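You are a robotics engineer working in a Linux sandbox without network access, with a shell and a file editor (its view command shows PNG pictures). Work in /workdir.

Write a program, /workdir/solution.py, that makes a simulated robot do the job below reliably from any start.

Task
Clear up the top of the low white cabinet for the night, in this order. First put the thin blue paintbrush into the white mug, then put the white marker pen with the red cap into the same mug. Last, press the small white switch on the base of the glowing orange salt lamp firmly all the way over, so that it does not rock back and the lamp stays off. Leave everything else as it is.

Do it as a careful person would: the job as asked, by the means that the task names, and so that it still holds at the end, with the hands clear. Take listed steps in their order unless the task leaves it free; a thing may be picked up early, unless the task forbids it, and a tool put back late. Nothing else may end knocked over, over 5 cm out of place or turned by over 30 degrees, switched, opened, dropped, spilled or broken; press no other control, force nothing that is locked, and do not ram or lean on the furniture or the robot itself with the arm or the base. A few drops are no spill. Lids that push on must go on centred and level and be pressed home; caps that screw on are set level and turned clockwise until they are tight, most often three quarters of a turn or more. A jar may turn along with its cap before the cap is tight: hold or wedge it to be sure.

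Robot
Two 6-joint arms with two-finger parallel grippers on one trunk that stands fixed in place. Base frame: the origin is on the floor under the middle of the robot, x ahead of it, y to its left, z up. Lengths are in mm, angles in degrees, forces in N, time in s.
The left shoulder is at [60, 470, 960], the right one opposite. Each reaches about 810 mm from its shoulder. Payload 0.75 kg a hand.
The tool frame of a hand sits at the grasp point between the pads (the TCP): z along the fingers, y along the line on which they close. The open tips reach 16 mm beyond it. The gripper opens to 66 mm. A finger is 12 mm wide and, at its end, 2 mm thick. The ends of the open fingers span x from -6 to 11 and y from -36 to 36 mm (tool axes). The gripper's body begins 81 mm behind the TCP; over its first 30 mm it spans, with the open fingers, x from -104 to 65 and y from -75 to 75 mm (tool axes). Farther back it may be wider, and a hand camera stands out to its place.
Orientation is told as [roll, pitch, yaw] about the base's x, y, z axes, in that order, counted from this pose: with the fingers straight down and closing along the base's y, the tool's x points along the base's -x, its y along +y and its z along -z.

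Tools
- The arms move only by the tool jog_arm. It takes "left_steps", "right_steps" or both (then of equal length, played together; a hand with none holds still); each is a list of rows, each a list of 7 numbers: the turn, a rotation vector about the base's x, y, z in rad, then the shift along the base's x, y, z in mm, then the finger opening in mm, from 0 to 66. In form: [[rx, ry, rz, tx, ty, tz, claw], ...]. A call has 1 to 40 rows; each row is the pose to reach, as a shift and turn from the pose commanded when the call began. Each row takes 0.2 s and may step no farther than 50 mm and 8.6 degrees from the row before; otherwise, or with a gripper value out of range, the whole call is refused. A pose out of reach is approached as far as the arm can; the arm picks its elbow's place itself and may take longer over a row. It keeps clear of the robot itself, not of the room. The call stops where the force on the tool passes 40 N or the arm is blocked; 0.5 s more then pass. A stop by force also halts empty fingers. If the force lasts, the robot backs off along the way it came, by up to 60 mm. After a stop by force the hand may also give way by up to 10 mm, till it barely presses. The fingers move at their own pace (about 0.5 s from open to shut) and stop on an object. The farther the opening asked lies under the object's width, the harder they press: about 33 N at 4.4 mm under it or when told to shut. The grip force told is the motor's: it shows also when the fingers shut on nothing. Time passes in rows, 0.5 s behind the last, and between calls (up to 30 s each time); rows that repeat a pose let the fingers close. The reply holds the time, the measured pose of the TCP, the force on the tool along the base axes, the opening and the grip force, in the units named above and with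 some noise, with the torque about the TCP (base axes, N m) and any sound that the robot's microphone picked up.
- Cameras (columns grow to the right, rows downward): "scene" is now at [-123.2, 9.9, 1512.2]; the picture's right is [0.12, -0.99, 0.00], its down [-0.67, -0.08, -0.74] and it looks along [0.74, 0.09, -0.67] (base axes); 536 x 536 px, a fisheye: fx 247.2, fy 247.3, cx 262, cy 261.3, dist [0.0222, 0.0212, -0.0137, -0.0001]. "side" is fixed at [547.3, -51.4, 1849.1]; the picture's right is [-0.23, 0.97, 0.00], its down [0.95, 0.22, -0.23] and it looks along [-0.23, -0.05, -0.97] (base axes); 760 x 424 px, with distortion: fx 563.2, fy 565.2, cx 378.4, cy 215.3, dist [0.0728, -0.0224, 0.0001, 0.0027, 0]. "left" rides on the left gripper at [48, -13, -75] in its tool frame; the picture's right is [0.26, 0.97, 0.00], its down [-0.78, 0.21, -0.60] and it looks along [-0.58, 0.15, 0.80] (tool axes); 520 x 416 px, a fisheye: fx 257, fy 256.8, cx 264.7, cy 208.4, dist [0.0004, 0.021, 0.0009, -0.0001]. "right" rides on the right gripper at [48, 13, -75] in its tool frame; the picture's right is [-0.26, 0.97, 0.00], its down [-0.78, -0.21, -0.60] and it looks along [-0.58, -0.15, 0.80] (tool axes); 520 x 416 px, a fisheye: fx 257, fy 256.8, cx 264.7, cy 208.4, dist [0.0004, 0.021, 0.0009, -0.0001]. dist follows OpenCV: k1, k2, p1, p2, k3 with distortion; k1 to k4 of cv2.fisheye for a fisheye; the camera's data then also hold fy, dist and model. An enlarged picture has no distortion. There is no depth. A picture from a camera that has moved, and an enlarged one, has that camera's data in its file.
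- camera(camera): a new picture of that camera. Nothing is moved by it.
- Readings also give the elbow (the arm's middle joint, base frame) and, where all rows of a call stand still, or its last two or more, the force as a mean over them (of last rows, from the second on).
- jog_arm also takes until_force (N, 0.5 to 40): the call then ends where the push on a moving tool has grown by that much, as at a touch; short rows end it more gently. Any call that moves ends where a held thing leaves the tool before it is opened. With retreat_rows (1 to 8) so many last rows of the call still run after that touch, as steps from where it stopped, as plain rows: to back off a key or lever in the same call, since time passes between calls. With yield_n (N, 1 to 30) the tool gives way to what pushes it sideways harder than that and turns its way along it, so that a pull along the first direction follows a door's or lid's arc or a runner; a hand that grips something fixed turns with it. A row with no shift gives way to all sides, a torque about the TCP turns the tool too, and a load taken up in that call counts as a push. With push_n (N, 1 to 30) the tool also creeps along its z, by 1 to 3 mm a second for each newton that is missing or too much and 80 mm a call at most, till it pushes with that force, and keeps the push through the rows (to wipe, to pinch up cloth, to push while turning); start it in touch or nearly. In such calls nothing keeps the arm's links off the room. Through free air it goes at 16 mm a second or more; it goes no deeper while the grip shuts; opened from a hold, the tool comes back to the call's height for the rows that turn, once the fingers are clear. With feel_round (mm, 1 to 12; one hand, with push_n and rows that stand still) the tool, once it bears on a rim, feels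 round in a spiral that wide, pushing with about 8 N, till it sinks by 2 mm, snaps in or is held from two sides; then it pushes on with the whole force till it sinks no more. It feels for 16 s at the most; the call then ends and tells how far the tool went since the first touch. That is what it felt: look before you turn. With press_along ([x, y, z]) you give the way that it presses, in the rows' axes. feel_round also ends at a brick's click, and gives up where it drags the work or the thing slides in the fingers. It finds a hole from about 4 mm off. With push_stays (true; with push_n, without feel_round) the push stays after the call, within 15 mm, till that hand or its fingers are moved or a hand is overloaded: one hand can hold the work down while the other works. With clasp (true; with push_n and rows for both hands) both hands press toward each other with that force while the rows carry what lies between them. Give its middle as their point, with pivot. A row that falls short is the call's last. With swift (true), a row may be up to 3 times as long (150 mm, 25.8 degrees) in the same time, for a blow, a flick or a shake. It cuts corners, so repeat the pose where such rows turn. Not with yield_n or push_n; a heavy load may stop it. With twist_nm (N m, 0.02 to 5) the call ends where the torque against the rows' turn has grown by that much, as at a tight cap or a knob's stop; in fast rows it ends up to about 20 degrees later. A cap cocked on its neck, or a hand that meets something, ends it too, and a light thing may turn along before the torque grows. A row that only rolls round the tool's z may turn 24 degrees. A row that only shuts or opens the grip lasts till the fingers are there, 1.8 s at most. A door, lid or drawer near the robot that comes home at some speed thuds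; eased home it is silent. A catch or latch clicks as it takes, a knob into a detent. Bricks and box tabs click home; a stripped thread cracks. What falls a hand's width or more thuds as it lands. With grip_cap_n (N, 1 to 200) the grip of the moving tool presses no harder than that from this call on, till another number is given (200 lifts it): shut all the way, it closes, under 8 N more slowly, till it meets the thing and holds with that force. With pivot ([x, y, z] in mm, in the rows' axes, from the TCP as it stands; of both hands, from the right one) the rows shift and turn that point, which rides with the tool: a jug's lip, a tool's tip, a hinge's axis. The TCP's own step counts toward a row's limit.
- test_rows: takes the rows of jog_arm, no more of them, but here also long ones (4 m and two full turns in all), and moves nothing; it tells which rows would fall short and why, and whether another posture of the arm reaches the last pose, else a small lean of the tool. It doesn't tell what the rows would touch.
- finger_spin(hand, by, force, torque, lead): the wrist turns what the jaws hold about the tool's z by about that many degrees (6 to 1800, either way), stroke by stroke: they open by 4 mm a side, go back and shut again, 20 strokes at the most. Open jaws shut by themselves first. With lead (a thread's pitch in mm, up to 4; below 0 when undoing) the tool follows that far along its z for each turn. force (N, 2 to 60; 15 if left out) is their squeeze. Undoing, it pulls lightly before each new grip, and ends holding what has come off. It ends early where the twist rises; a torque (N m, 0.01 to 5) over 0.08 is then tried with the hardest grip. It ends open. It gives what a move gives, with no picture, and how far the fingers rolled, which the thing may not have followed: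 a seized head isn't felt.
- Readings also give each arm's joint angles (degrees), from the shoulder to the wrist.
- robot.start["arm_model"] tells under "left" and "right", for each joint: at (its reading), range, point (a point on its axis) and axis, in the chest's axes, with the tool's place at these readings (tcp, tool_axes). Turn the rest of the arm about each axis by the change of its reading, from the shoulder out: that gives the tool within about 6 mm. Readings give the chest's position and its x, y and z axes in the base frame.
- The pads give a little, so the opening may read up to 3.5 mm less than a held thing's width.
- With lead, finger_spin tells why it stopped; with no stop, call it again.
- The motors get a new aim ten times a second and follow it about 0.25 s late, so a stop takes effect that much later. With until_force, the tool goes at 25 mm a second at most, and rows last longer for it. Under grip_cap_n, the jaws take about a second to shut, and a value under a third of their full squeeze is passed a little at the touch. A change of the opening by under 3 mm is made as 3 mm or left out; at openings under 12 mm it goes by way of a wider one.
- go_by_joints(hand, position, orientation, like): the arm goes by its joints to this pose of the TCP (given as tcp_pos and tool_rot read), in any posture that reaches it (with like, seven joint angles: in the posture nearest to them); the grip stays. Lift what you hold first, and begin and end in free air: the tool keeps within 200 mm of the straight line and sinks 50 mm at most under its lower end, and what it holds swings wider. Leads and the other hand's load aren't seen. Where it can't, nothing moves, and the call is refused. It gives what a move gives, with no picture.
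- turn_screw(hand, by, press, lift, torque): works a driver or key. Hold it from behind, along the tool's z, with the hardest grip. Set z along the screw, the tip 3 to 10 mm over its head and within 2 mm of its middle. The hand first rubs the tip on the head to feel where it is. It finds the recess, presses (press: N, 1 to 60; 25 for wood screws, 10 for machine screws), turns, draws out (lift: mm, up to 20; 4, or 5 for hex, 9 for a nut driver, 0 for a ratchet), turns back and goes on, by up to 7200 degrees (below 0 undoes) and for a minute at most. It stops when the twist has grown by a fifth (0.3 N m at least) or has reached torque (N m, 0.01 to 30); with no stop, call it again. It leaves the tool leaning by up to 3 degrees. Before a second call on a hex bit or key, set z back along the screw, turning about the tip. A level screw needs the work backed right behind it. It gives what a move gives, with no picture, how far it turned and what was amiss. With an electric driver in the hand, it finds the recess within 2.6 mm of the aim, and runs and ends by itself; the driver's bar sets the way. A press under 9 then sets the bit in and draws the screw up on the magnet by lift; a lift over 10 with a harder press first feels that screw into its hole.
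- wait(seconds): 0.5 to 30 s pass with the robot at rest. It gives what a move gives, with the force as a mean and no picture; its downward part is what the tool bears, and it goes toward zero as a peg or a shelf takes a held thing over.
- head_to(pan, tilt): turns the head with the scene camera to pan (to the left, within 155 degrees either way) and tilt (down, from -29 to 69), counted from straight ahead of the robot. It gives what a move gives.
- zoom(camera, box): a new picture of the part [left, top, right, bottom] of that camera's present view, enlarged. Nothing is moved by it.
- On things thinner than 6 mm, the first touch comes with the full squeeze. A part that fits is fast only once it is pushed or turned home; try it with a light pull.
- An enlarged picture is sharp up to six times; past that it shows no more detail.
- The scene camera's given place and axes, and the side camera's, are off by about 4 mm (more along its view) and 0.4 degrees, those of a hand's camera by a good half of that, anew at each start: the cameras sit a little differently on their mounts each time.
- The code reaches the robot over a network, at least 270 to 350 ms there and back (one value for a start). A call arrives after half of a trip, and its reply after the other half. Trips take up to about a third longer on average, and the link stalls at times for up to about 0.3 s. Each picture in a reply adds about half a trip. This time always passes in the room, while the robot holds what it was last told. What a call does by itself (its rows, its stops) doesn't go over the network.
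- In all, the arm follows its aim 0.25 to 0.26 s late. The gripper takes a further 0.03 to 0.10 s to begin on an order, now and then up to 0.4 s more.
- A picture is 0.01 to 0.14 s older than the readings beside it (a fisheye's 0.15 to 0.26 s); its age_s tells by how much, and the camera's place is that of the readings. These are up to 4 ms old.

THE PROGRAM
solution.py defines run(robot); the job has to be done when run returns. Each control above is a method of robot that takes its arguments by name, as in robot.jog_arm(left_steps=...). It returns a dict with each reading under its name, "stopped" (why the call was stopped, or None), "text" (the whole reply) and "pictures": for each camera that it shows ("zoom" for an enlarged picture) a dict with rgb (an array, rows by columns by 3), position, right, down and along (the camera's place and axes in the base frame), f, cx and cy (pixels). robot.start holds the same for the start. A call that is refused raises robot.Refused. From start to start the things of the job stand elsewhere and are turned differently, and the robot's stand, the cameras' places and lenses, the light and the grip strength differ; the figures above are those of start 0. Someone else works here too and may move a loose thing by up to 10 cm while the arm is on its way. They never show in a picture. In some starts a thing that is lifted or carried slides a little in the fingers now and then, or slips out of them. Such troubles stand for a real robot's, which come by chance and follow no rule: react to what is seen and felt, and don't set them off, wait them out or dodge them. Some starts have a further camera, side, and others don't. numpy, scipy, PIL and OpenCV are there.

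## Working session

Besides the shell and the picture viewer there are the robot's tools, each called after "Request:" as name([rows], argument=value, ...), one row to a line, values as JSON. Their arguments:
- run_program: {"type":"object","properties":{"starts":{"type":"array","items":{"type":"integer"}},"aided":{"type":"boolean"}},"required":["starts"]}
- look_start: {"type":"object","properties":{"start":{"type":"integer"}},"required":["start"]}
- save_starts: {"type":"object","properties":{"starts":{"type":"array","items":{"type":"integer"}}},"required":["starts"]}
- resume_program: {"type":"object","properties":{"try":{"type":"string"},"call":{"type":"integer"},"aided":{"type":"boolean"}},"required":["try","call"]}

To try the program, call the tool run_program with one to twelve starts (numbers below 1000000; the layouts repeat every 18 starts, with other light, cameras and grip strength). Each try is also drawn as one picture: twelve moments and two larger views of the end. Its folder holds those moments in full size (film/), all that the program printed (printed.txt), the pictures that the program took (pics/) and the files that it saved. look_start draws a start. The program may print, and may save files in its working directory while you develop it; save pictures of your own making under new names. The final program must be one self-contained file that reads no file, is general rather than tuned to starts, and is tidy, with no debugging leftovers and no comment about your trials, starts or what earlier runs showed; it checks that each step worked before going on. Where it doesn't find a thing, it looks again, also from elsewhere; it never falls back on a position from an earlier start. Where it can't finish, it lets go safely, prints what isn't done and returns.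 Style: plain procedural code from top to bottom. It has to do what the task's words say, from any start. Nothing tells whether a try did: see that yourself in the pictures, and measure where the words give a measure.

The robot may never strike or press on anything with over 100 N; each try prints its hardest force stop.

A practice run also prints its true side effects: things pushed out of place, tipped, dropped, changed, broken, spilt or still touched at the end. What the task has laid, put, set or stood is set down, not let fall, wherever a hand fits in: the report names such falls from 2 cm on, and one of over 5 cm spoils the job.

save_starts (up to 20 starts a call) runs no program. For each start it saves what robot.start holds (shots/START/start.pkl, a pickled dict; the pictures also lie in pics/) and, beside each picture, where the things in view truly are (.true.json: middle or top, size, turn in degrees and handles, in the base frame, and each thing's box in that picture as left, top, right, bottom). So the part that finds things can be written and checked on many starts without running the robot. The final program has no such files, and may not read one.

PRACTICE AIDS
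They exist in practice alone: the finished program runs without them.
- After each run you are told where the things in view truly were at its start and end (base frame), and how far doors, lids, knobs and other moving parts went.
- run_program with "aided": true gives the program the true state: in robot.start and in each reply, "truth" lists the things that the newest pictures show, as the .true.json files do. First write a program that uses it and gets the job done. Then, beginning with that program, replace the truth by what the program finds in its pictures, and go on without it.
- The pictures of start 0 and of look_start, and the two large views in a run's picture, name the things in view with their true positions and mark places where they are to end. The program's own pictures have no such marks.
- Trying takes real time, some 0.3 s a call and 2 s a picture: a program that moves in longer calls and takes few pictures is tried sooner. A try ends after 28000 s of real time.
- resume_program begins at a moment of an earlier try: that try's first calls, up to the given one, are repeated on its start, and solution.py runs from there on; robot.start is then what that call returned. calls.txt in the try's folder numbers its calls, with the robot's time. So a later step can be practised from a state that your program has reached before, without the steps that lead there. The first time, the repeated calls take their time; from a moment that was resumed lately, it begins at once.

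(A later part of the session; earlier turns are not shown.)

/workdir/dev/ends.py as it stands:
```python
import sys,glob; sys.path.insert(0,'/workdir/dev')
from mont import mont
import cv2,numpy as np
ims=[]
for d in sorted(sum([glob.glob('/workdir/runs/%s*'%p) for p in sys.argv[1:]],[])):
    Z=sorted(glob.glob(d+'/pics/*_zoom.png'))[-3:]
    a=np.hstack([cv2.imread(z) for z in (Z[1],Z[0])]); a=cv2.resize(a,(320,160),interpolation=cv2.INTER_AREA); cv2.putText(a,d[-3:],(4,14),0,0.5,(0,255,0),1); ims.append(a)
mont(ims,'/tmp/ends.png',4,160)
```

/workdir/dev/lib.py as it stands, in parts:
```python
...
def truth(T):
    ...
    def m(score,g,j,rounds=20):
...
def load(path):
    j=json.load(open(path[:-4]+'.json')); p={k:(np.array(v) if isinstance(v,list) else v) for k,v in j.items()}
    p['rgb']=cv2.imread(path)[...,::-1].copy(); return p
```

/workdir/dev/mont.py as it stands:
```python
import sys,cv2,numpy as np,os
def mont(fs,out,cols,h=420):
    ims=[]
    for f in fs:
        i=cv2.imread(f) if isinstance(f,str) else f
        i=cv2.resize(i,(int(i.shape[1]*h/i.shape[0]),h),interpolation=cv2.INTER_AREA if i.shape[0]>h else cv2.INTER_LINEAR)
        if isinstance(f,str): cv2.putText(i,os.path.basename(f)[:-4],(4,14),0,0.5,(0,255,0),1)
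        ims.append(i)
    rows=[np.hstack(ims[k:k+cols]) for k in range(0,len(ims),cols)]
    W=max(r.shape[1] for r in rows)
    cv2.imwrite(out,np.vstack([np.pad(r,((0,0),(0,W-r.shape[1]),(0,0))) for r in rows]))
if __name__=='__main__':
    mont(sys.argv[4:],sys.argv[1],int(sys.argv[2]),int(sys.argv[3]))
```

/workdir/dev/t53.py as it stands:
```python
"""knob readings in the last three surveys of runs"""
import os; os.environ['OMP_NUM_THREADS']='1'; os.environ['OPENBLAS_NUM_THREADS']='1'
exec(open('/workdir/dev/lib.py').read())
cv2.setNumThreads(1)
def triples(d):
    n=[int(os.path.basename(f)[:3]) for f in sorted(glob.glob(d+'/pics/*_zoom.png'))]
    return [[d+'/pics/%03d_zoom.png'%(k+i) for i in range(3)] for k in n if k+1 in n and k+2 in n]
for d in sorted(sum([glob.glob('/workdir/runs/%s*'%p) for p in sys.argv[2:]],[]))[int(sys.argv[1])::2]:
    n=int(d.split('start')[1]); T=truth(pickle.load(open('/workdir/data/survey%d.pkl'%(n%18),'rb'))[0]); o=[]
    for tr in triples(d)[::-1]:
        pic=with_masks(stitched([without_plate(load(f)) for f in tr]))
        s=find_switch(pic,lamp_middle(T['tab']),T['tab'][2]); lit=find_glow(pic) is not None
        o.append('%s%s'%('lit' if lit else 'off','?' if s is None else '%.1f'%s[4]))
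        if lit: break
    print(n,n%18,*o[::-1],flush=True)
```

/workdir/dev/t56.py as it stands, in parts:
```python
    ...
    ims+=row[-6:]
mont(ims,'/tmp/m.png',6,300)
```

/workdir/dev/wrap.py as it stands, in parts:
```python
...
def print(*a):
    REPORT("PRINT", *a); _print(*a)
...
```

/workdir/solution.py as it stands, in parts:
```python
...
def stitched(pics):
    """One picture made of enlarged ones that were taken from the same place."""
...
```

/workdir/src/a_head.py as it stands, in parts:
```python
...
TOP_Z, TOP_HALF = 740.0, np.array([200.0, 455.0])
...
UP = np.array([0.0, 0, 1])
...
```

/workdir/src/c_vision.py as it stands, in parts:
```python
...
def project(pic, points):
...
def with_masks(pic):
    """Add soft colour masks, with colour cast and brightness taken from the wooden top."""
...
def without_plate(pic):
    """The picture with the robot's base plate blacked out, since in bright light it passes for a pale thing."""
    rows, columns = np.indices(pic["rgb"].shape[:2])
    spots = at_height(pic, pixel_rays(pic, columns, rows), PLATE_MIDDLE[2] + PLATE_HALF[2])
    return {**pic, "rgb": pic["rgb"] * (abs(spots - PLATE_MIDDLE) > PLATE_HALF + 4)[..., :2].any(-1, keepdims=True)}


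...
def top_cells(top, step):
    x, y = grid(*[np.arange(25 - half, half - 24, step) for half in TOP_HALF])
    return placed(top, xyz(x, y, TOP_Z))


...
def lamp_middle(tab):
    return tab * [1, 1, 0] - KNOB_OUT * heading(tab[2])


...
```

Request:
run_program(starts=[259,260,262,263,264,265,266,267,268,269,270,271])

```text
start 259: the program ran to its end; ended at 327 s after 208 calls; force stops 0; side effects: none; picture: runs/055_start259/film.png
truly, at the start (base frame, mm): art brush middle [417.0, 309.0, 745.0], turned -119.0 degrees; mug middle [434.0, -384.0, 787.0], turned -70.0 degrees; marker pen middle [428.0, -182.0, 749.0], turned -47.0 degrees; lamp switch middle [470.0, 25.0, 764.0], slid to 5.0 (shut -5.0, open 5.0); salt lamp middle [539.0, 20.0, 840.0], turned 90.0 degrees; lid middle [640.0, -260.0, 950.0], turned 90.0 degrees; water bottle middle [640.0, -260.0, 846.0], turned 90.0 degrees; salt lamp cord middle [643.0, 209.0, 755.0]; spray bottle trigger middle [652.0, -398.0, 965.0], turned to -0.0 degrees (shut 0.0, open 20.0); spray bottle middle [620.0, -380.0, 875.0], turned 150.0 degrees
truly, at the end (base frame, mm): art brush middle [459.0, -378.0, 839.0], turned -17.0 degrees; mug middle [434.0, -384.0, 787.0], turned -69.0 degrees; marker pen middle [422.0, -391.0, 814.0], turned 45.0 degrees; lamp switch middle [470.0, 15.0, 764.0], slid to -5.0 (shut -5.0, open 5.0)
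truly, parts that move: lamp switch slides from -5 (shut) to 5 (open) mm: 5 at the start, -5 to 5 on the way, -5 at the end; spray bottle trigger turns from 0 (shut) to 20 (open) degrees: -0 at the start, -0 to -0 on the way, -0 at the end; left cabinet door turns from 0 (shut) to 105 (open) degrees: 0 at the start, 0 to 0 on the way, 0 at the end; right cabinet door turns from 0 (shut) to 105 (open) degrees: 0 at the start, 0 to 0 on the way, 0 at the end
Trying again: the brush lies otherwise than it seemed.
Done: put the paintbrush into the mug.
Done: put the marker into the mug.
Done: switch the lamp off.

start 260: the program ran to its end; ended at 306 s after 196 calls; force stops 0; side effects: none; picture: runs/055_start260/film.png
truly, at the start (base frame, mm): art brush middle [545.0, 277.0, 745.0], turned -48.0 degrees; mug middle [609.0, -141.0, 787.0], turned 142.0 degrees; marker pen middle [476.0, -165.0, 749.0], turned 75.0 degrees; lamp switch middle [570.0, 25.0, 764.0], slid to 5.0 (shut -5.0, open 5.0); salt lamp middle [639.0, 20.0, 840.0], turned 90.0 degrees; lid middle [740.0, -260.0, 950.0], turned 90.0 degrees
truly, at the end (base frame, mm): art brush middle [649.0, -172.0, 839.0], turned -39.0 degrees; mug middle [609.0, -141.0, 787.0], turned 142.0 degrees; marker pen middle [632.0, -138.0, 814.0], turned 63.0 degrees; lamp switch middle [570.0, 15.0, 764.0], slid to -5.0 (shut -5.0, open 5.0)
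truly, parts that move: lamp switch slides from -5 (shut) to 5 (open) mm: 5 at the start, -5 to 5 on the way, -5 at the end; left cabinet door turns from 0 (shut) to 105 (open) degrees: 0 at the start, 0 to 0 on the way, 0 at the end; spray bottle trigger turns from 0 (shut) to 20 (open) degrees: -0 at the start, -0 to -0 on the way, -0 at the end; right cabinet door turns from 0 (shut) to 105 (open) degrees: 0 at the start, 0 to 0 on the way, 0 at the end
Done: put the paintbrush into the mug.
Done: put the marker into the mug.
Done: switch the lamp off.

start 262: the program ran to its end; ended at 293 s after 187 calls; force stops 0; side effects: none; picture: runs/055_start262/film.png
truly, at the start (base frame, mm): art brush middle [372.0, 278.0, 745.0], turned 145.0 degrees; mug middle [450.0, -219.0, 787.0], turned 37.0 degrees; marker pen middle [340.0, -141.0, 749.0], turned 91.0 degrees; lamp switch middle [420.0, -25.0, 764.0], slid to 5.0 (shut -5.0, open 5.0); salt lamp middle [489.0, -30.0, 840.0], turned 90.0 degrees; lid middle [590.0, -310.0, 950.0], turned 90.0 degrees; water bottle middle [590.0, -310.0, 846.0], turned 90.0 degrees; spray bottle trigger middle [602.0, -448.0, 965.0], turned to -0.0 degrees (shut 0.0, open 20.0); spray bottle middle [570.0, -430.0, 875.0], turned 150.0 degrees
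truly, at the end (base frame, mm): art brush middle [462.0, -251.0, 839.0], turned -42.0 degrees; mug middle [450.0, -219.0, 787.0], turned 37.0 degrees; marker pen middle [437.0, -255.0, 814.0], turned 78.0 degrees; lamp switch middle [420.0, -40.0, 764.0], slid to -5.0 (shut -5.0, open 5.0); spray bottle trigger middle [602.0, -448.0, 965.0], turned to -0.0 degrees (shut 0.0, open 20.0); lid middle [590.0, -310.0, 950.0], turned 90.0 degrees; spray bottle middle [570.0, -430.0, 875.0], turned 150.0 degrees
truly, parts that move: lamp switch slides from -5 (shut) to 5 (open) mm: 5 at the start, -5 to 5 on the way, -5 at the end; spray bottle trigger turns from 0 (shut) to 20 (open) degrees: -0 at the start, -0 to -0 on the way, -0 at the end; left cabinet door turns from 0 (shut) to 105 (open) degrees: 0 at the start, 0 to 0 on the way, 0 at the end; right cabinet door turns from 0 (shut) to 105 (open) degrees: 0 at the start, 0 to 0 on the way, 0 at the end
Done: put the paintbrush into the mug.
Done: put the marker into the mug.
Done: switch the lamp off.

start 263: the program ran to its end; ended at 296 s after 188 calls; force stops 0; side effects: none; picture: runs/055_start263/film.png
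truly, at the start (base frame, mm): art brush middle [517.0, 309.0, 745.0], turned 146.0 degrees; mug middle [513.0, -391.0, 787.0], turned 170.0 degrees; marker pen middle [484.0, -130.0, 749.0], turned -106.0 degrees; lamp switch middle [570.0, 25.0, 764.0], slid to 5.0 (shut -5.0, open 5.0); salt lamp middle [639.0, 20.0, 840.0], turned 90.0 degrees
truly, at the end (base frame, mm): art brush middle [556.0, -372.0, 840.0], turned 51.0 degrees; mug middle [513.0, -391.0, 787.0], turned 170.0 degrees; marker pen middle [535.0, -379.0, 812.0], turned 47.0 degrees; lamp switch middle [570.0, 15.0, 764.0], slid to -5.0 (shut -5.0, open 5.0)
truly, parts that move: lamp switch slides from -5 (shut) to 5 (open) mm: 5 at the start, -5 to 5 on the way, -5 at the end; left cabinet door turns from 0 (shut) to 105 (open) degrees: 0 at the start, 0 to 0 on the way, 0 at the end; right cabinet door turns from 0 (shut) to 105 (open) degrees: 0 at the start, 0 to 0 on the way, 0 at the end
Done: put the paintbrush into the mug.
Done: put the marker into the mug.
Done: switch the lamp off.

start 264: the program ran to its end; ended at 288 s after 190 calls; force stops 0; side effects: none; picture: runs/055_start264/film.png
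truly, at the start (base frame, mm): art brush middle [383.0, 161.0, 745.0], turned 155.0 degrees; mug middle [384.0, -314.0, 787.0], turned -70.0 degrees; marker pen middle [404.0, -161.0, 749.0], turned -11.0 degrees; lamp switch middle [420.0, -25.0, 764.0], slid to 5.0 (shut -5.0, open 5.0); lid middle [590.0, -310.0, 950.0], turned 90.0 degrees; salt lamp middle [489.0, -30.0, 840.0], turned 90.0 degrees; water bottle middle [590.0, -310.0, 846.0], turned 90.0 degrees; spray bottle middle [570.0, -430.0, 875.0], turned 150.0 degrees; salt lamp cord middle [593.0, 159.0, 755.0]; salt lamp plug middle [688.0, 210.0, 860.0], turned -90.0 degrees
truly, at the end (base frame, mm): art brush middle [389.0, -328.0, 839.0], turned -68.0 degrees; mug middle [384.0, -314.0, 787.0], turned -69.0 degrees; marker pen middle [394.0, -282.0, 814.0], turned -91.0 degrees; lamp switch middle [420.0, -40.0, 764.0], slid to -5.0 (shut -5.0, open 5.0); spray bottle trigger middle [602.0, -448.0, 965.0], turned to -0.0 degrees (shut 0.0, open 20.0); lid middle [590.0, -310.0, 950.0], turned 90.0 degrees; spray bottle middle [570.0, -430.0, 875.0], turned 150.0 degrees
truly, parts that move: lamp switch slides from -5 (shut) to 5 (open) mm: 5 at the start, -5 to 5 on the way, -5 at the end; left cabinet door turns from 0 (shut) to 105 (open) degrees: 0 at the start, 0 to 0 on the way, 0 at the end; right cabinet door turns from 0 (shut) to 105 (open) degrees: 0 at the start, 0 to 0 on the way, 0 at the end; spray bottle trigger turns from 0 (shut) to 20 (open) degrees: -0 at the start, -0 to -0 on the way, -0 at the end
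Done: put the paintbrush into the mug.
Done: put the marker into the mug.
Done: switch the lamp off.

start 265: the program ran to its end; ended at 229 s after 155 calls; force stops 0; side effects: none; picture: runs/055_start265/film.png
truly, at the start (base frame, mm): art brush middle [486.0, -13.0, 745.0], turned -133.0 degrees; mug middle [521.0, -590.0, 787.0], turned 1.0 degrees; marker pen middle [542.0, -466.0, 749.0], turned 50.0 degrees; lamp switch middle [520.0, -225.0, 764.0], slid to 5.0 (shut -5.0, open 5.0); salt lamp middle [589.0, -230.0, 840.0], turned 90.0 degrees; lid middle [690.0, -510.0, 950.0], turned 90.0 degrees
truly, at the end (base frame, mm): art brush middle [532.0, -574.0, 840.0], turned 15.0 degrees; mug middle [521.0, -590.0, 787.0], turned 1.0 degrees; marker pen middle [504.0, -589.0, 811.0], turned 79.0 degrees; lamp switch middle [520.0, -235.0, 764.0], slid to -5.0 (shut -5.0, open 5.0)
truly, parts that move: lamp switch slides from -5 (shut) to 5 (open) mm: 5 at the start, -5 to 5 on the way, -5 at the end; left cabinet door turns from 0 (shut) to 105 (open) degrees: 0 at the start, 0 to 0 on the way, 0 at the end; spray bottle trigger turns from 0 (shut) to 20 (open) degrees: -0 at the start, -0 to -0 on the way, -0 at the end; right cabinet door turns from 0 (shut) to 105 (open) degrees: 0 at the start, 0 to 0 on the way, 0 at the end
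Done: put the paintbrush into the mug.
Done: put the marker into the mug.
Done: switch the lamp off.

start 266: the program ran to its end; ended at 342 s after 209 calls; force stops 0; side effects: none; picture: runs/055_start266/film.png
truly, at the start (base frame, mm): art brush middle [430.0, 298.0, 745.0], turned 14.0 degrees; mug middle [464.0, -328.0, 787.0], turned 0.0 degrees; marker pen middle [453.0, -121.0, 749.0], turned -173.0 degrees; lamp switch middle [470.0, 25.0, 764.0], slid to 5.0 (shut -5.0, open 5.0); salt lamp middle [539.0, 20.0, 840.0], turned 90.0 degrees; salt lamp cord middle [643.0, 209.0, 755.0]; lid middle [640.0, -260.0, 950.0], turned 90.0 degrees
truly, at the end (base frame, mm): art brush middle [467.0, -301.0, 840.0], turned 37.0 degrees; mug middle [464.0, -328.0, 787.0], turned 0.0 degrees; marker pen middle [461.0, -324.0, 811.0], turned 50.0 degrees; lamp switch middle [470.0, 15.0, 764.0], slid to -5.0 (shut -5.0, open 5.0)
truly, parts that move: lamp switch slides from -5 (shut) to 5 (open) mm: 5 at the start, -5 to 5 on the way, -5 at the end; left cabinet door turns from 0 (shut) to 105 (open) degrees: 0 at the start, 0 to 0 on the way, 0 at the end; right cabinet door turns from 0 (shut) to 105 (open) degrees: 0 at the start, 0 to 0 on the way, 0 at the end
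Trying again: the right arm's move ended early (stopped in row 6 (right hand): the held thing left the tool; the commanded pose is now the measured one).
Done: put the paintbrush into the mug.
Done: put the marker into the mug.
Done: switch the lamp off.

start 267: the program ran to its end; ended at 309 s after 202 calls; force stops 0; side effects: none; picture: runs/055_start267/film.png
truly, at the start (base frame, mm): art brush middle [450.0, 109.0, 745.0], turned -82.0 degrees; mug middle [574.0, -247.0, 787.0], turned 138.0 degrees; marker pen middle [408.0, -165.0, 749.0], turned 86.0 degrees; lamp switch middle [520.0, -25.0, 764.0], slid to 5.0 (shut -5.0, open 5.0); lid middle [690.0, -310.0, 950.0], turned 90.0 degrees; water bottle middle [690.0, -310.0, 846.0], turned 90.0 degrees; spray bottle middle [670.0, -430.0, 875.0], turned 150.0 degrees; salt lamp middle [589.0, -30.0, 840.0], turned 90.0 degrees
truly, at the end (base frame, mm): art brush middle [611.0, -281.0, 839.0], turned -41.0 degrees; mug middle [574.0, -247.0, 787.0], turned 138.0 degrees; marker pen middle [611.0, -261.0, 814.0], turned 111.0 degrees; lamp switch middle [520.0, -40.0, 764.0], slid to -5.0 (shut -5.0, open 5.0)
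truly, parts that move: lamp switch slides from -5 (shut) to 5 (open) mm: 5 at the start, -5 to 5 on the way, -5 at the end; left cabinet door turns from 0 (shut) to 105 (open) degrees: 0 at the start, 0 to 0 on the way, 0 at the end; right cabinet door turns from 0 (shut) to 105 (open) degrees: 0 at the start, 0 to 0 on the way, 0 at the end
Done: put the paintbrush into the mug.
Done: put the marker into the mug.
Done: switch the lamp off.

start 268: the program ran to its end; ended at 283 s after 180 calls; force stops 0; side effects: none; picture: runs/055_start268/film.png
truly, at the start (base frame, mm): art brush middle [541.0, 268.0, 745.0], turned -82.0 degrees; mug middle [494.0, -386.0, 787.0], turned 85.0 degrees; marker pen middle [579.0, -163.0, 749.0], turned -179.0 degrees; lamp switch middle [570.0, -25.0, 764.0], slid to 5.0 (shut -5.0, open 5.0); lid middle [740.0, -310.0, 950.0], turned 90.0 degrees; salt lamp middle [639.0, -30.0, 840.0], turned 90.0 degrees; water bottle middle [740.0, -310.0, 846.0], turned 90.0 degrees
truly, at the end (base frame, mm): art brush middle [521.0, -384.0, 841.0], turned 54.0 degrees; mug middle [495.0, -386.0, 787.0], turned 85.0 degrees; marker pen middle [497.0, -388.0, 813.0], turned 74.0 degrees; lamp switch middle [570.0, -36.0, 764.0], slid to -5.0 (shut -5.0, open 5.0)
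truly, parts that move: lamp switch slides from -5 (shut) to 5 (open) mm: 5 at the start, -5 to 5 on the way, -5 at the end; left cabinet door turns from 0 (shut) to 105 (open) degrees: 0 at the start, 0 to 0 on the way, 0 at the end; right cabinet door turns from 0 (shut) to 105 (open) degrees: 0 at the start, 0 to 0 on the way, 0 at the end
Done: put the paintbrush into the mug.
Done: put the marker into the mug.
Done: switch the lamp off.

start 269: the program ran to its end; ended at 318 s after 194 calls; force stops 0; side effects: none; picture: runs/055_start269/film.png
truly, at the start (base frame, mm): art brush middle [420.0, 53.0, 745.0], turned 96.0 degrees; mug middle [457.0, -366.0, 787.0], turned 51.0 degrees; marker pen middle [521.0, -176.0, 749.0], turned -12.0 degrees; lamp switch middle [470.0, 25.0, 764.0], slid to 5.0 (shut -5.0, open 5.0); salt lamp middle [538.0, 20.0, 840.0], turned 90.0 degrees; lid middle [640.0, -260.0, 950.0], turned 90.0 degrees; salt lamp cord middle [643.0, 209.0, 755.0]; spray bottle trigger middle [652.0, -398.0, 965.0], turned to -0.0 degrees (shut 0.0, open 20.0)
truly, at the end (base frame, mm): art brush middle [478.0, -372.0, 840.0], turned 7.0 degrees; mug middle [457.0, -366.0, 787.0], turned 51.0 degrees; marker pen middle [442.0, -395.0, 814.0], turned 42.0 degrees; lamp switch middle [470.0, 12.0, 764.0], slid to -5.0 (shut -5.0, open 5.0)
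truly, parts that move: lamp switch slides from -5 (shut) to 5 (open) mm: 5 at the start, -5 to 5 on the way, -5 at the end; spray bottle trigger turns from 0 (shut) to 20 (open) degrees: -0 at the start, -0 to -0 on the way, -0 at the end; left cabinet door turns from 0 (shut) to 105 (open) degrees: 0 at the start, 0 to 0 on the way, 0 at the end; right cabinet door turns from 0 (shut) to 105 (open) degrees: 0 at the start, 0 to 0 on the way, 0 at the end
Trying again: the brush lies otherwise than it seemed.
Done: put the paintbrush into the mug.
Done: put the marker into the mug.
Done: switch the lamp off.

start 270: the program ran to its end; ended at 292 s after 178 calls; force stops 1, the hardest at 40 N; side effects: none; picture: runs/055_start270/film.png
truly, at the start (base frame, mm): art brush middle [488.0, 260.0, 745.0], turned -61.0 degrees; mug middle [460.0, -401.0, 787.0], turned -22.0 degrees; marker pen middle [454.0, -117.0, 749.0], turned 166.0 degrees; lamp switch middle [470.0, 25.0, 764.0], slid to 5.0 (shut -5.0, open 5.0); salt lamp middle [539.0, 20.0, 840.0], turned 90.0 degrees; lid middle [640.0, -260.0, 950.0], turned 90.0 degrees; water bottle middle [640.0, -260.0, 846.0], turned 90.0 degrees; salt lamp cord middle [643.0, 209.0, 755.0]; spray bottle trigger middle [652.0, -398.0, 965.0], turned to -0.0 degrees (shut 0.0, open 20.0); spray bottle middle [620.0, -380.0, 875.0], turned 150.0 degrees; salt lamp plug middle [738.0, 260.0, 860.0], turned -90.0 degrees
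truly, at the end (base frame, mm): art brush middle [472.0, -378.0, 840.0], turned 17.0 degrees; mug middle [460.0, -401.0, 787.0], turned -22.0 degrees; marker pen middle [460.0, -396.0, 812.0], turned 25.0 degrees; lamp switch middle [470.0, 8.0, 764.0], slid to -5.0 (shut -5.0, open 5.0)
truly, parts that move: lamp switch slides from -5 (shut) to 5 (open) mm: 5 at the start, -5 to 5 on the way, -5 at the end; spray bottle trigger turns from 0 (shut) to 20 (open) degrees: -0 at the start, -0 to -0 on the way, -0 at the end; left cabinet door turns from 0 (shut) to 105 (open) degrees: 0 at the start, 0 to 0 on the way, 0 at the end; right cabinet door turns from 0 (shut) to 105 (open) degrees: 0 at the start, 0 to 0 on the way, 0 at the end
Done: put the paintbrush into the mug.
Done: put the marker into the mug.
Done: switch the lamp off.

start 271: the program ran to its end; ended at 330 s after 197 calls; force stops 0; side effects: none; picture: runs/055_start271/film.png
truly, at the start (base frame, mm): art brush middle [468.0, 324.0, 745.0], turned -105.0 degrees; mug middle [593.0, -187.0, 787.0], turned 147.0 degrees; marker pen middle [524.0, -43.0, 749.0], turned 99.0 degrees; lamp switch middle [570.0, 25.0, 764.0], slid to 5.0 (shut -5.0, open 5.0); salt lamp middle [639.0, 20.0, 840.0], turned 90.0 degrees
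truly, at the end (base frame, mm): art brush middle [639.0, -186.0, 839.0], turned 18.0 degrees; mug middle [593.0, -187.0, 787.0], turned 147.0 degrees; marker pen middle [607.0, -179.0, 814.0], turned 50.0 degrees; lamp switch middle [570.0, 15.0, 764.0], slid to -5.0 (shut -5.0, open 5.0)
truly, parts that move: lamp switch slides from -5 (shut) to 5 (open) mm: 5 at the start, -5 to 5 on the way, -5 at the end; left cabinet door turns from 0 (shut) to 105 (open) degrees: 0 at the start, 0 to 0 on the way, 0 at the end; right cabinet door turns from 0 (shut) to 105 (open) degrees: 0 at the start, 0 to 0 on the way, 0 at the end
Trying again: the brush lies otherwise than it seemed.
Done: put the paintbrush into the mug.
Done: put the marker into the mug.
Done: switch the lamp off.
```

```bash
cd /workdir; python3 dev/ends.py 055; cmp solution.py final_v8.py && echo same; (for p in 0 1; do python3 dev/t53.py $p 054 055 > /tmp/k$p.txt 2>&1 & done; wait); echo "more than one push:"; cat /tmp/k?.txt | awk 'NF>4'; cat > dev/t57.py <<'E'
exec(open('/workdir/dev/lib.py').read())
def triples(d):
    n=[int(os.path.basename(f)[:3]) for f in sorted(glob.glob(d+'/pics/*_zoom.png'))]
    return [[d+'/pics/%03d_zoom.png'%(k+i) for i in range(3)] for k in n if k+1 in n and k+2 in n]
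ims=[]
for d in sys.argv[1:]:
    for tr in triples(d)[:6]:
        im=cv2.resize(stitched([load(f) for f in tr])['rgb'][...,::-1],(330,170),interpolation=cv2.INTER_AREA); cv2.putText(im,d[-3:]+' '+tr[0][-12:-9],(4,14),0,0.5,(0,255,0),1); ims.append(im)
mont(ims,'/tmp/m.png',6,170)
E
python3 dev/t57.py runs/054_start255 runs/055_start266
```

```text
same
more than one push:
261 9 off-4.1 off-4.2 off-4.5 off-4.3 off-4.3 off5.0
```

View /tmp/ends.png

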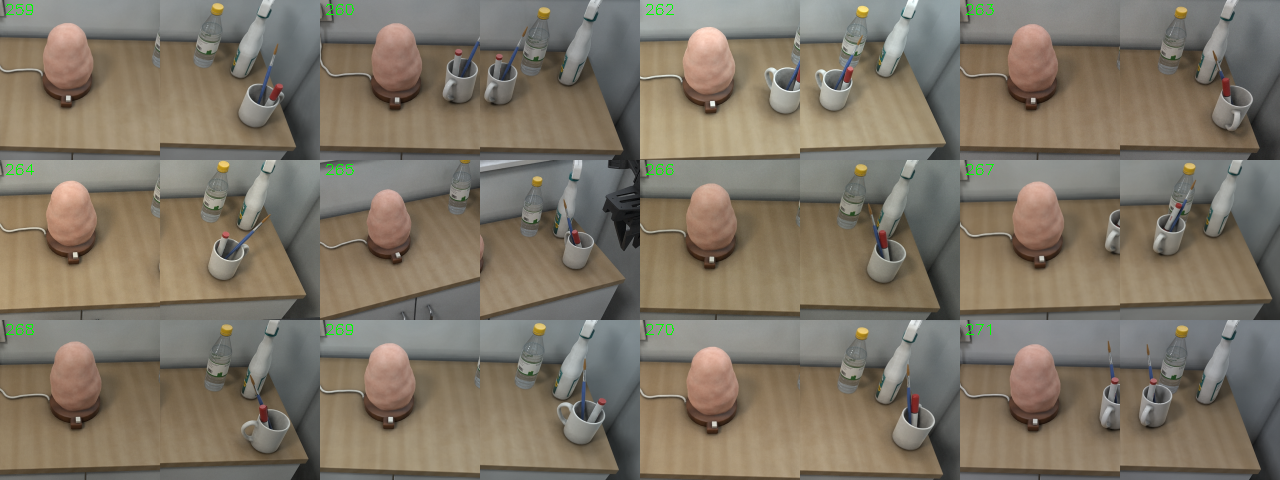

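View /tmp/m.png

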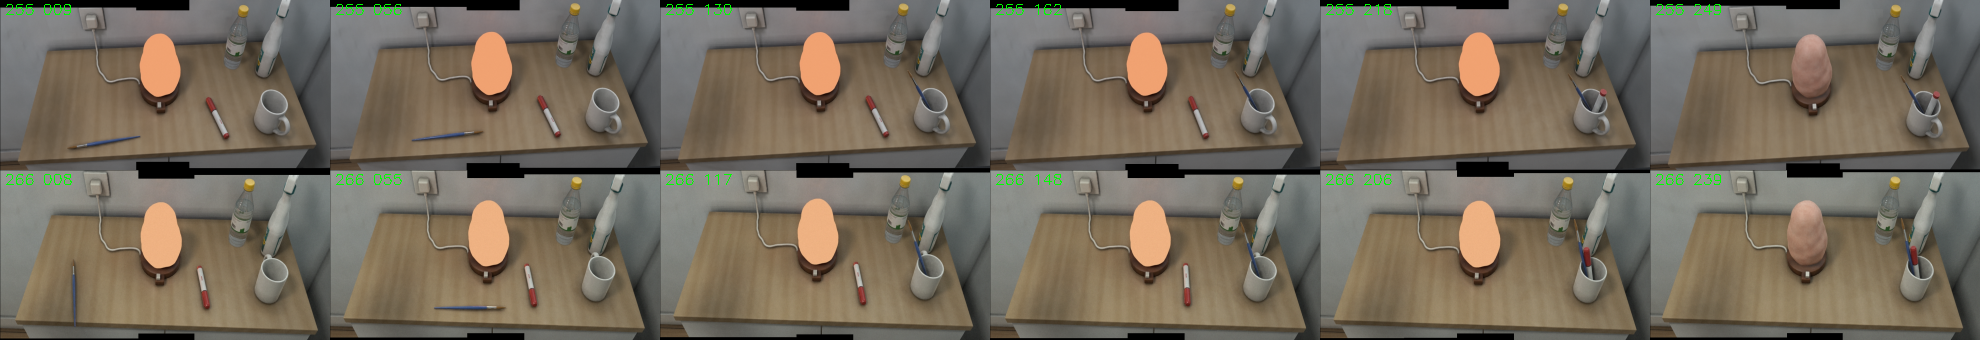

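```bash
cd /workdir; cat > dev/t58.py <<'E'
"""glow area in the wide picture and in the enlargements, over exposures"""
import os; os.environ['OMP_NUM_THREADS']='1'
exec(open('/workdir/dev/lib.py').read())
cv2.setNumThreads(1)
def gain(p,c): return {**p,'rgb':np.clip(p['rgb']*c,0,255).astype(np.uint8)}
def area(p):
    n,_,st,_=cv2.connectedComponentsWithStats((p['glow']>0.5).astype(np.uint8)); return (st[1:,4].max() if n>1 else 0)/(p['f']/11)**2
def colour(p,T):
    red,green,blue=cv2.split(cv2.GaussianBlur(p["rgb"].astype(np.float32),(0,0),0.8)+6)
    rg,gb,light=np.log(red/green),np.log(green/blue),np.log((red+green+blue)/3)
    wood=(abs(gb-rg/2-0.145)<0.08)&(light>min(4.2,np.percentile(light,95)-1.1))&(red<250)
    u,v=project(p,lamp_middle(T['tab'])+(TOP_Z+105)*UP).astype(int); s=np.s_[v-5:v+6,u-5:u+6]
    return 'RGB %d %d %d rg %.2f gb %.2f light %.2f'%(*[np.median(x[s])-6 for x in (red,green,blue)],*[np.median(x[s])-np.median(x[wood])+o for x,o in ((rg,.15),(gb,.22),(light,0))])
E=[0,70,100,130,140,150,160,170,180,190]; rows=[]
for d in sorted(sum([glob.glob('/workdir/runs/%s*'%p) for p in sys.argv[1:]],[])):
    n=int(d.split('start')[1]); T=truth(pickle.load(open('/workdir/data/survey%d.pkl'%(n%18),'rb'))[0])
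    Z=sorted(glob.glob(d+'/pics/*_zoom.png'))
    if len(Z)<3: continue
    W=load([f for f in sorted(glob.glob(d+'/pics/*_scene.png')) if '/000_' not in f][0])
    px=project(W,top_cells(T['top'],15)).astype(int); c=W['rgb'][px[:,1],px[:,0]].astype(float); red=np.median(c[(c[:,0]>1.2*c[:,2])&(c[:,0]>60),0])
    S=stitched([without_plate(load(f)) for f in Z[:3]]); O=stitched([without_plate(load(f)) for f in Z[-3:]])
    r=[[area(with_masks(gain(P,e/red if e else 1))) for e in E] for P in (W,S,O)]; rows.append(r)
    if r[1][0]<1.5: print(n,'exposure',red,'| wide',colour(W,T),'| zoom',colour(S,T))
rows=np.array(rows); np.set_printoptions(precision=2); print(len(rows),E)
print('wide, least area   ',rows[:,0].min(0)); print('zoom lit, missed   ',(rows[:,1]<1).sum(0)); print('zoom off, most area',rows[:,2].max(0))
E
python3 dev/t58.py 044 053 054 055
```

```text
261 exposure 132.0 | wide RGB 254 178 121 rg 0.33 gb 0.35 light 0.73 | zoom RGB 254 214 160 rg 0.17 gb 0.27 light 0.43
48 [0, 70, 100, 130, 140, 150, 160, 170, 180, 190]
wide, least area    [2.23 0.   0.   0.   0.   0.   0.   0.   2.02 1.99]
zoom lit, missed    [ 1  2  2  3  6  4  1  1  4 16]
zoom off, most area [0.09 0.   0.   0.05 0.06 0.06 0.07 0.09 0.1  0.24]
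```

```bash
cd /workdir; python3 - <<'E'
s=open('dev/t58.py').read()
s=s.replace("if len(Z)<3: continue","if len(Z)<3 or n==226: continue").replace("rows.append(r)","rows.append(r)\n    if min(r[0])<1.5: print('wide',n,red,np.round(r[0],1),colour(W,T))")
open('dev/t58.py','w').write(s)
E
python3 dev/t58.py 03[0-9] 04[0-9] 05[0-9] 2>&1 | tail -22
```

```text
Traceback (most recent call last):
  File "/workdir/dev/t58.py", line 19, in <module>
    W=load([f for f in sorted(glob.glob(d+'/pics/*_scene.png')) if '/000_' not in f][0])
           ~~~~~~~~~~~~~~~~~~~~~~~~~~~~~~~~~~~~~~~~~~~~~~~~~~~~~~~~~~~~~~~~~~~~~~~~~^^^
IndexError: list index out of range
```

```bash
cd /workdir; python3 dev/t58.py 035 037 038 039 040 041 042 044 053 054 055 2>&1 | tail -22
```

```text
261 exposure 132.0 | wide RGB 254 178 121 rg 0.33 gb 0.35 light 0.73 | zoom RGB 254 214 160 rg 0.17 gb 0.27 light 0.43
130 [0, 70, 100, 130, 140, 150, 160, 170, 180, 190]
wide, least area    [2.23 2.22 2.23 2.24 2.24 2.21 2.1  2.06 1.99 1.97]
zoom lit, missed    [ 1  1  1  2 12  8  0  1  7 41]
zoom off, most area [2.52 2.52 2.52 2.51 2.46 2.44 2.48 2.48 2.46 0.83]
```

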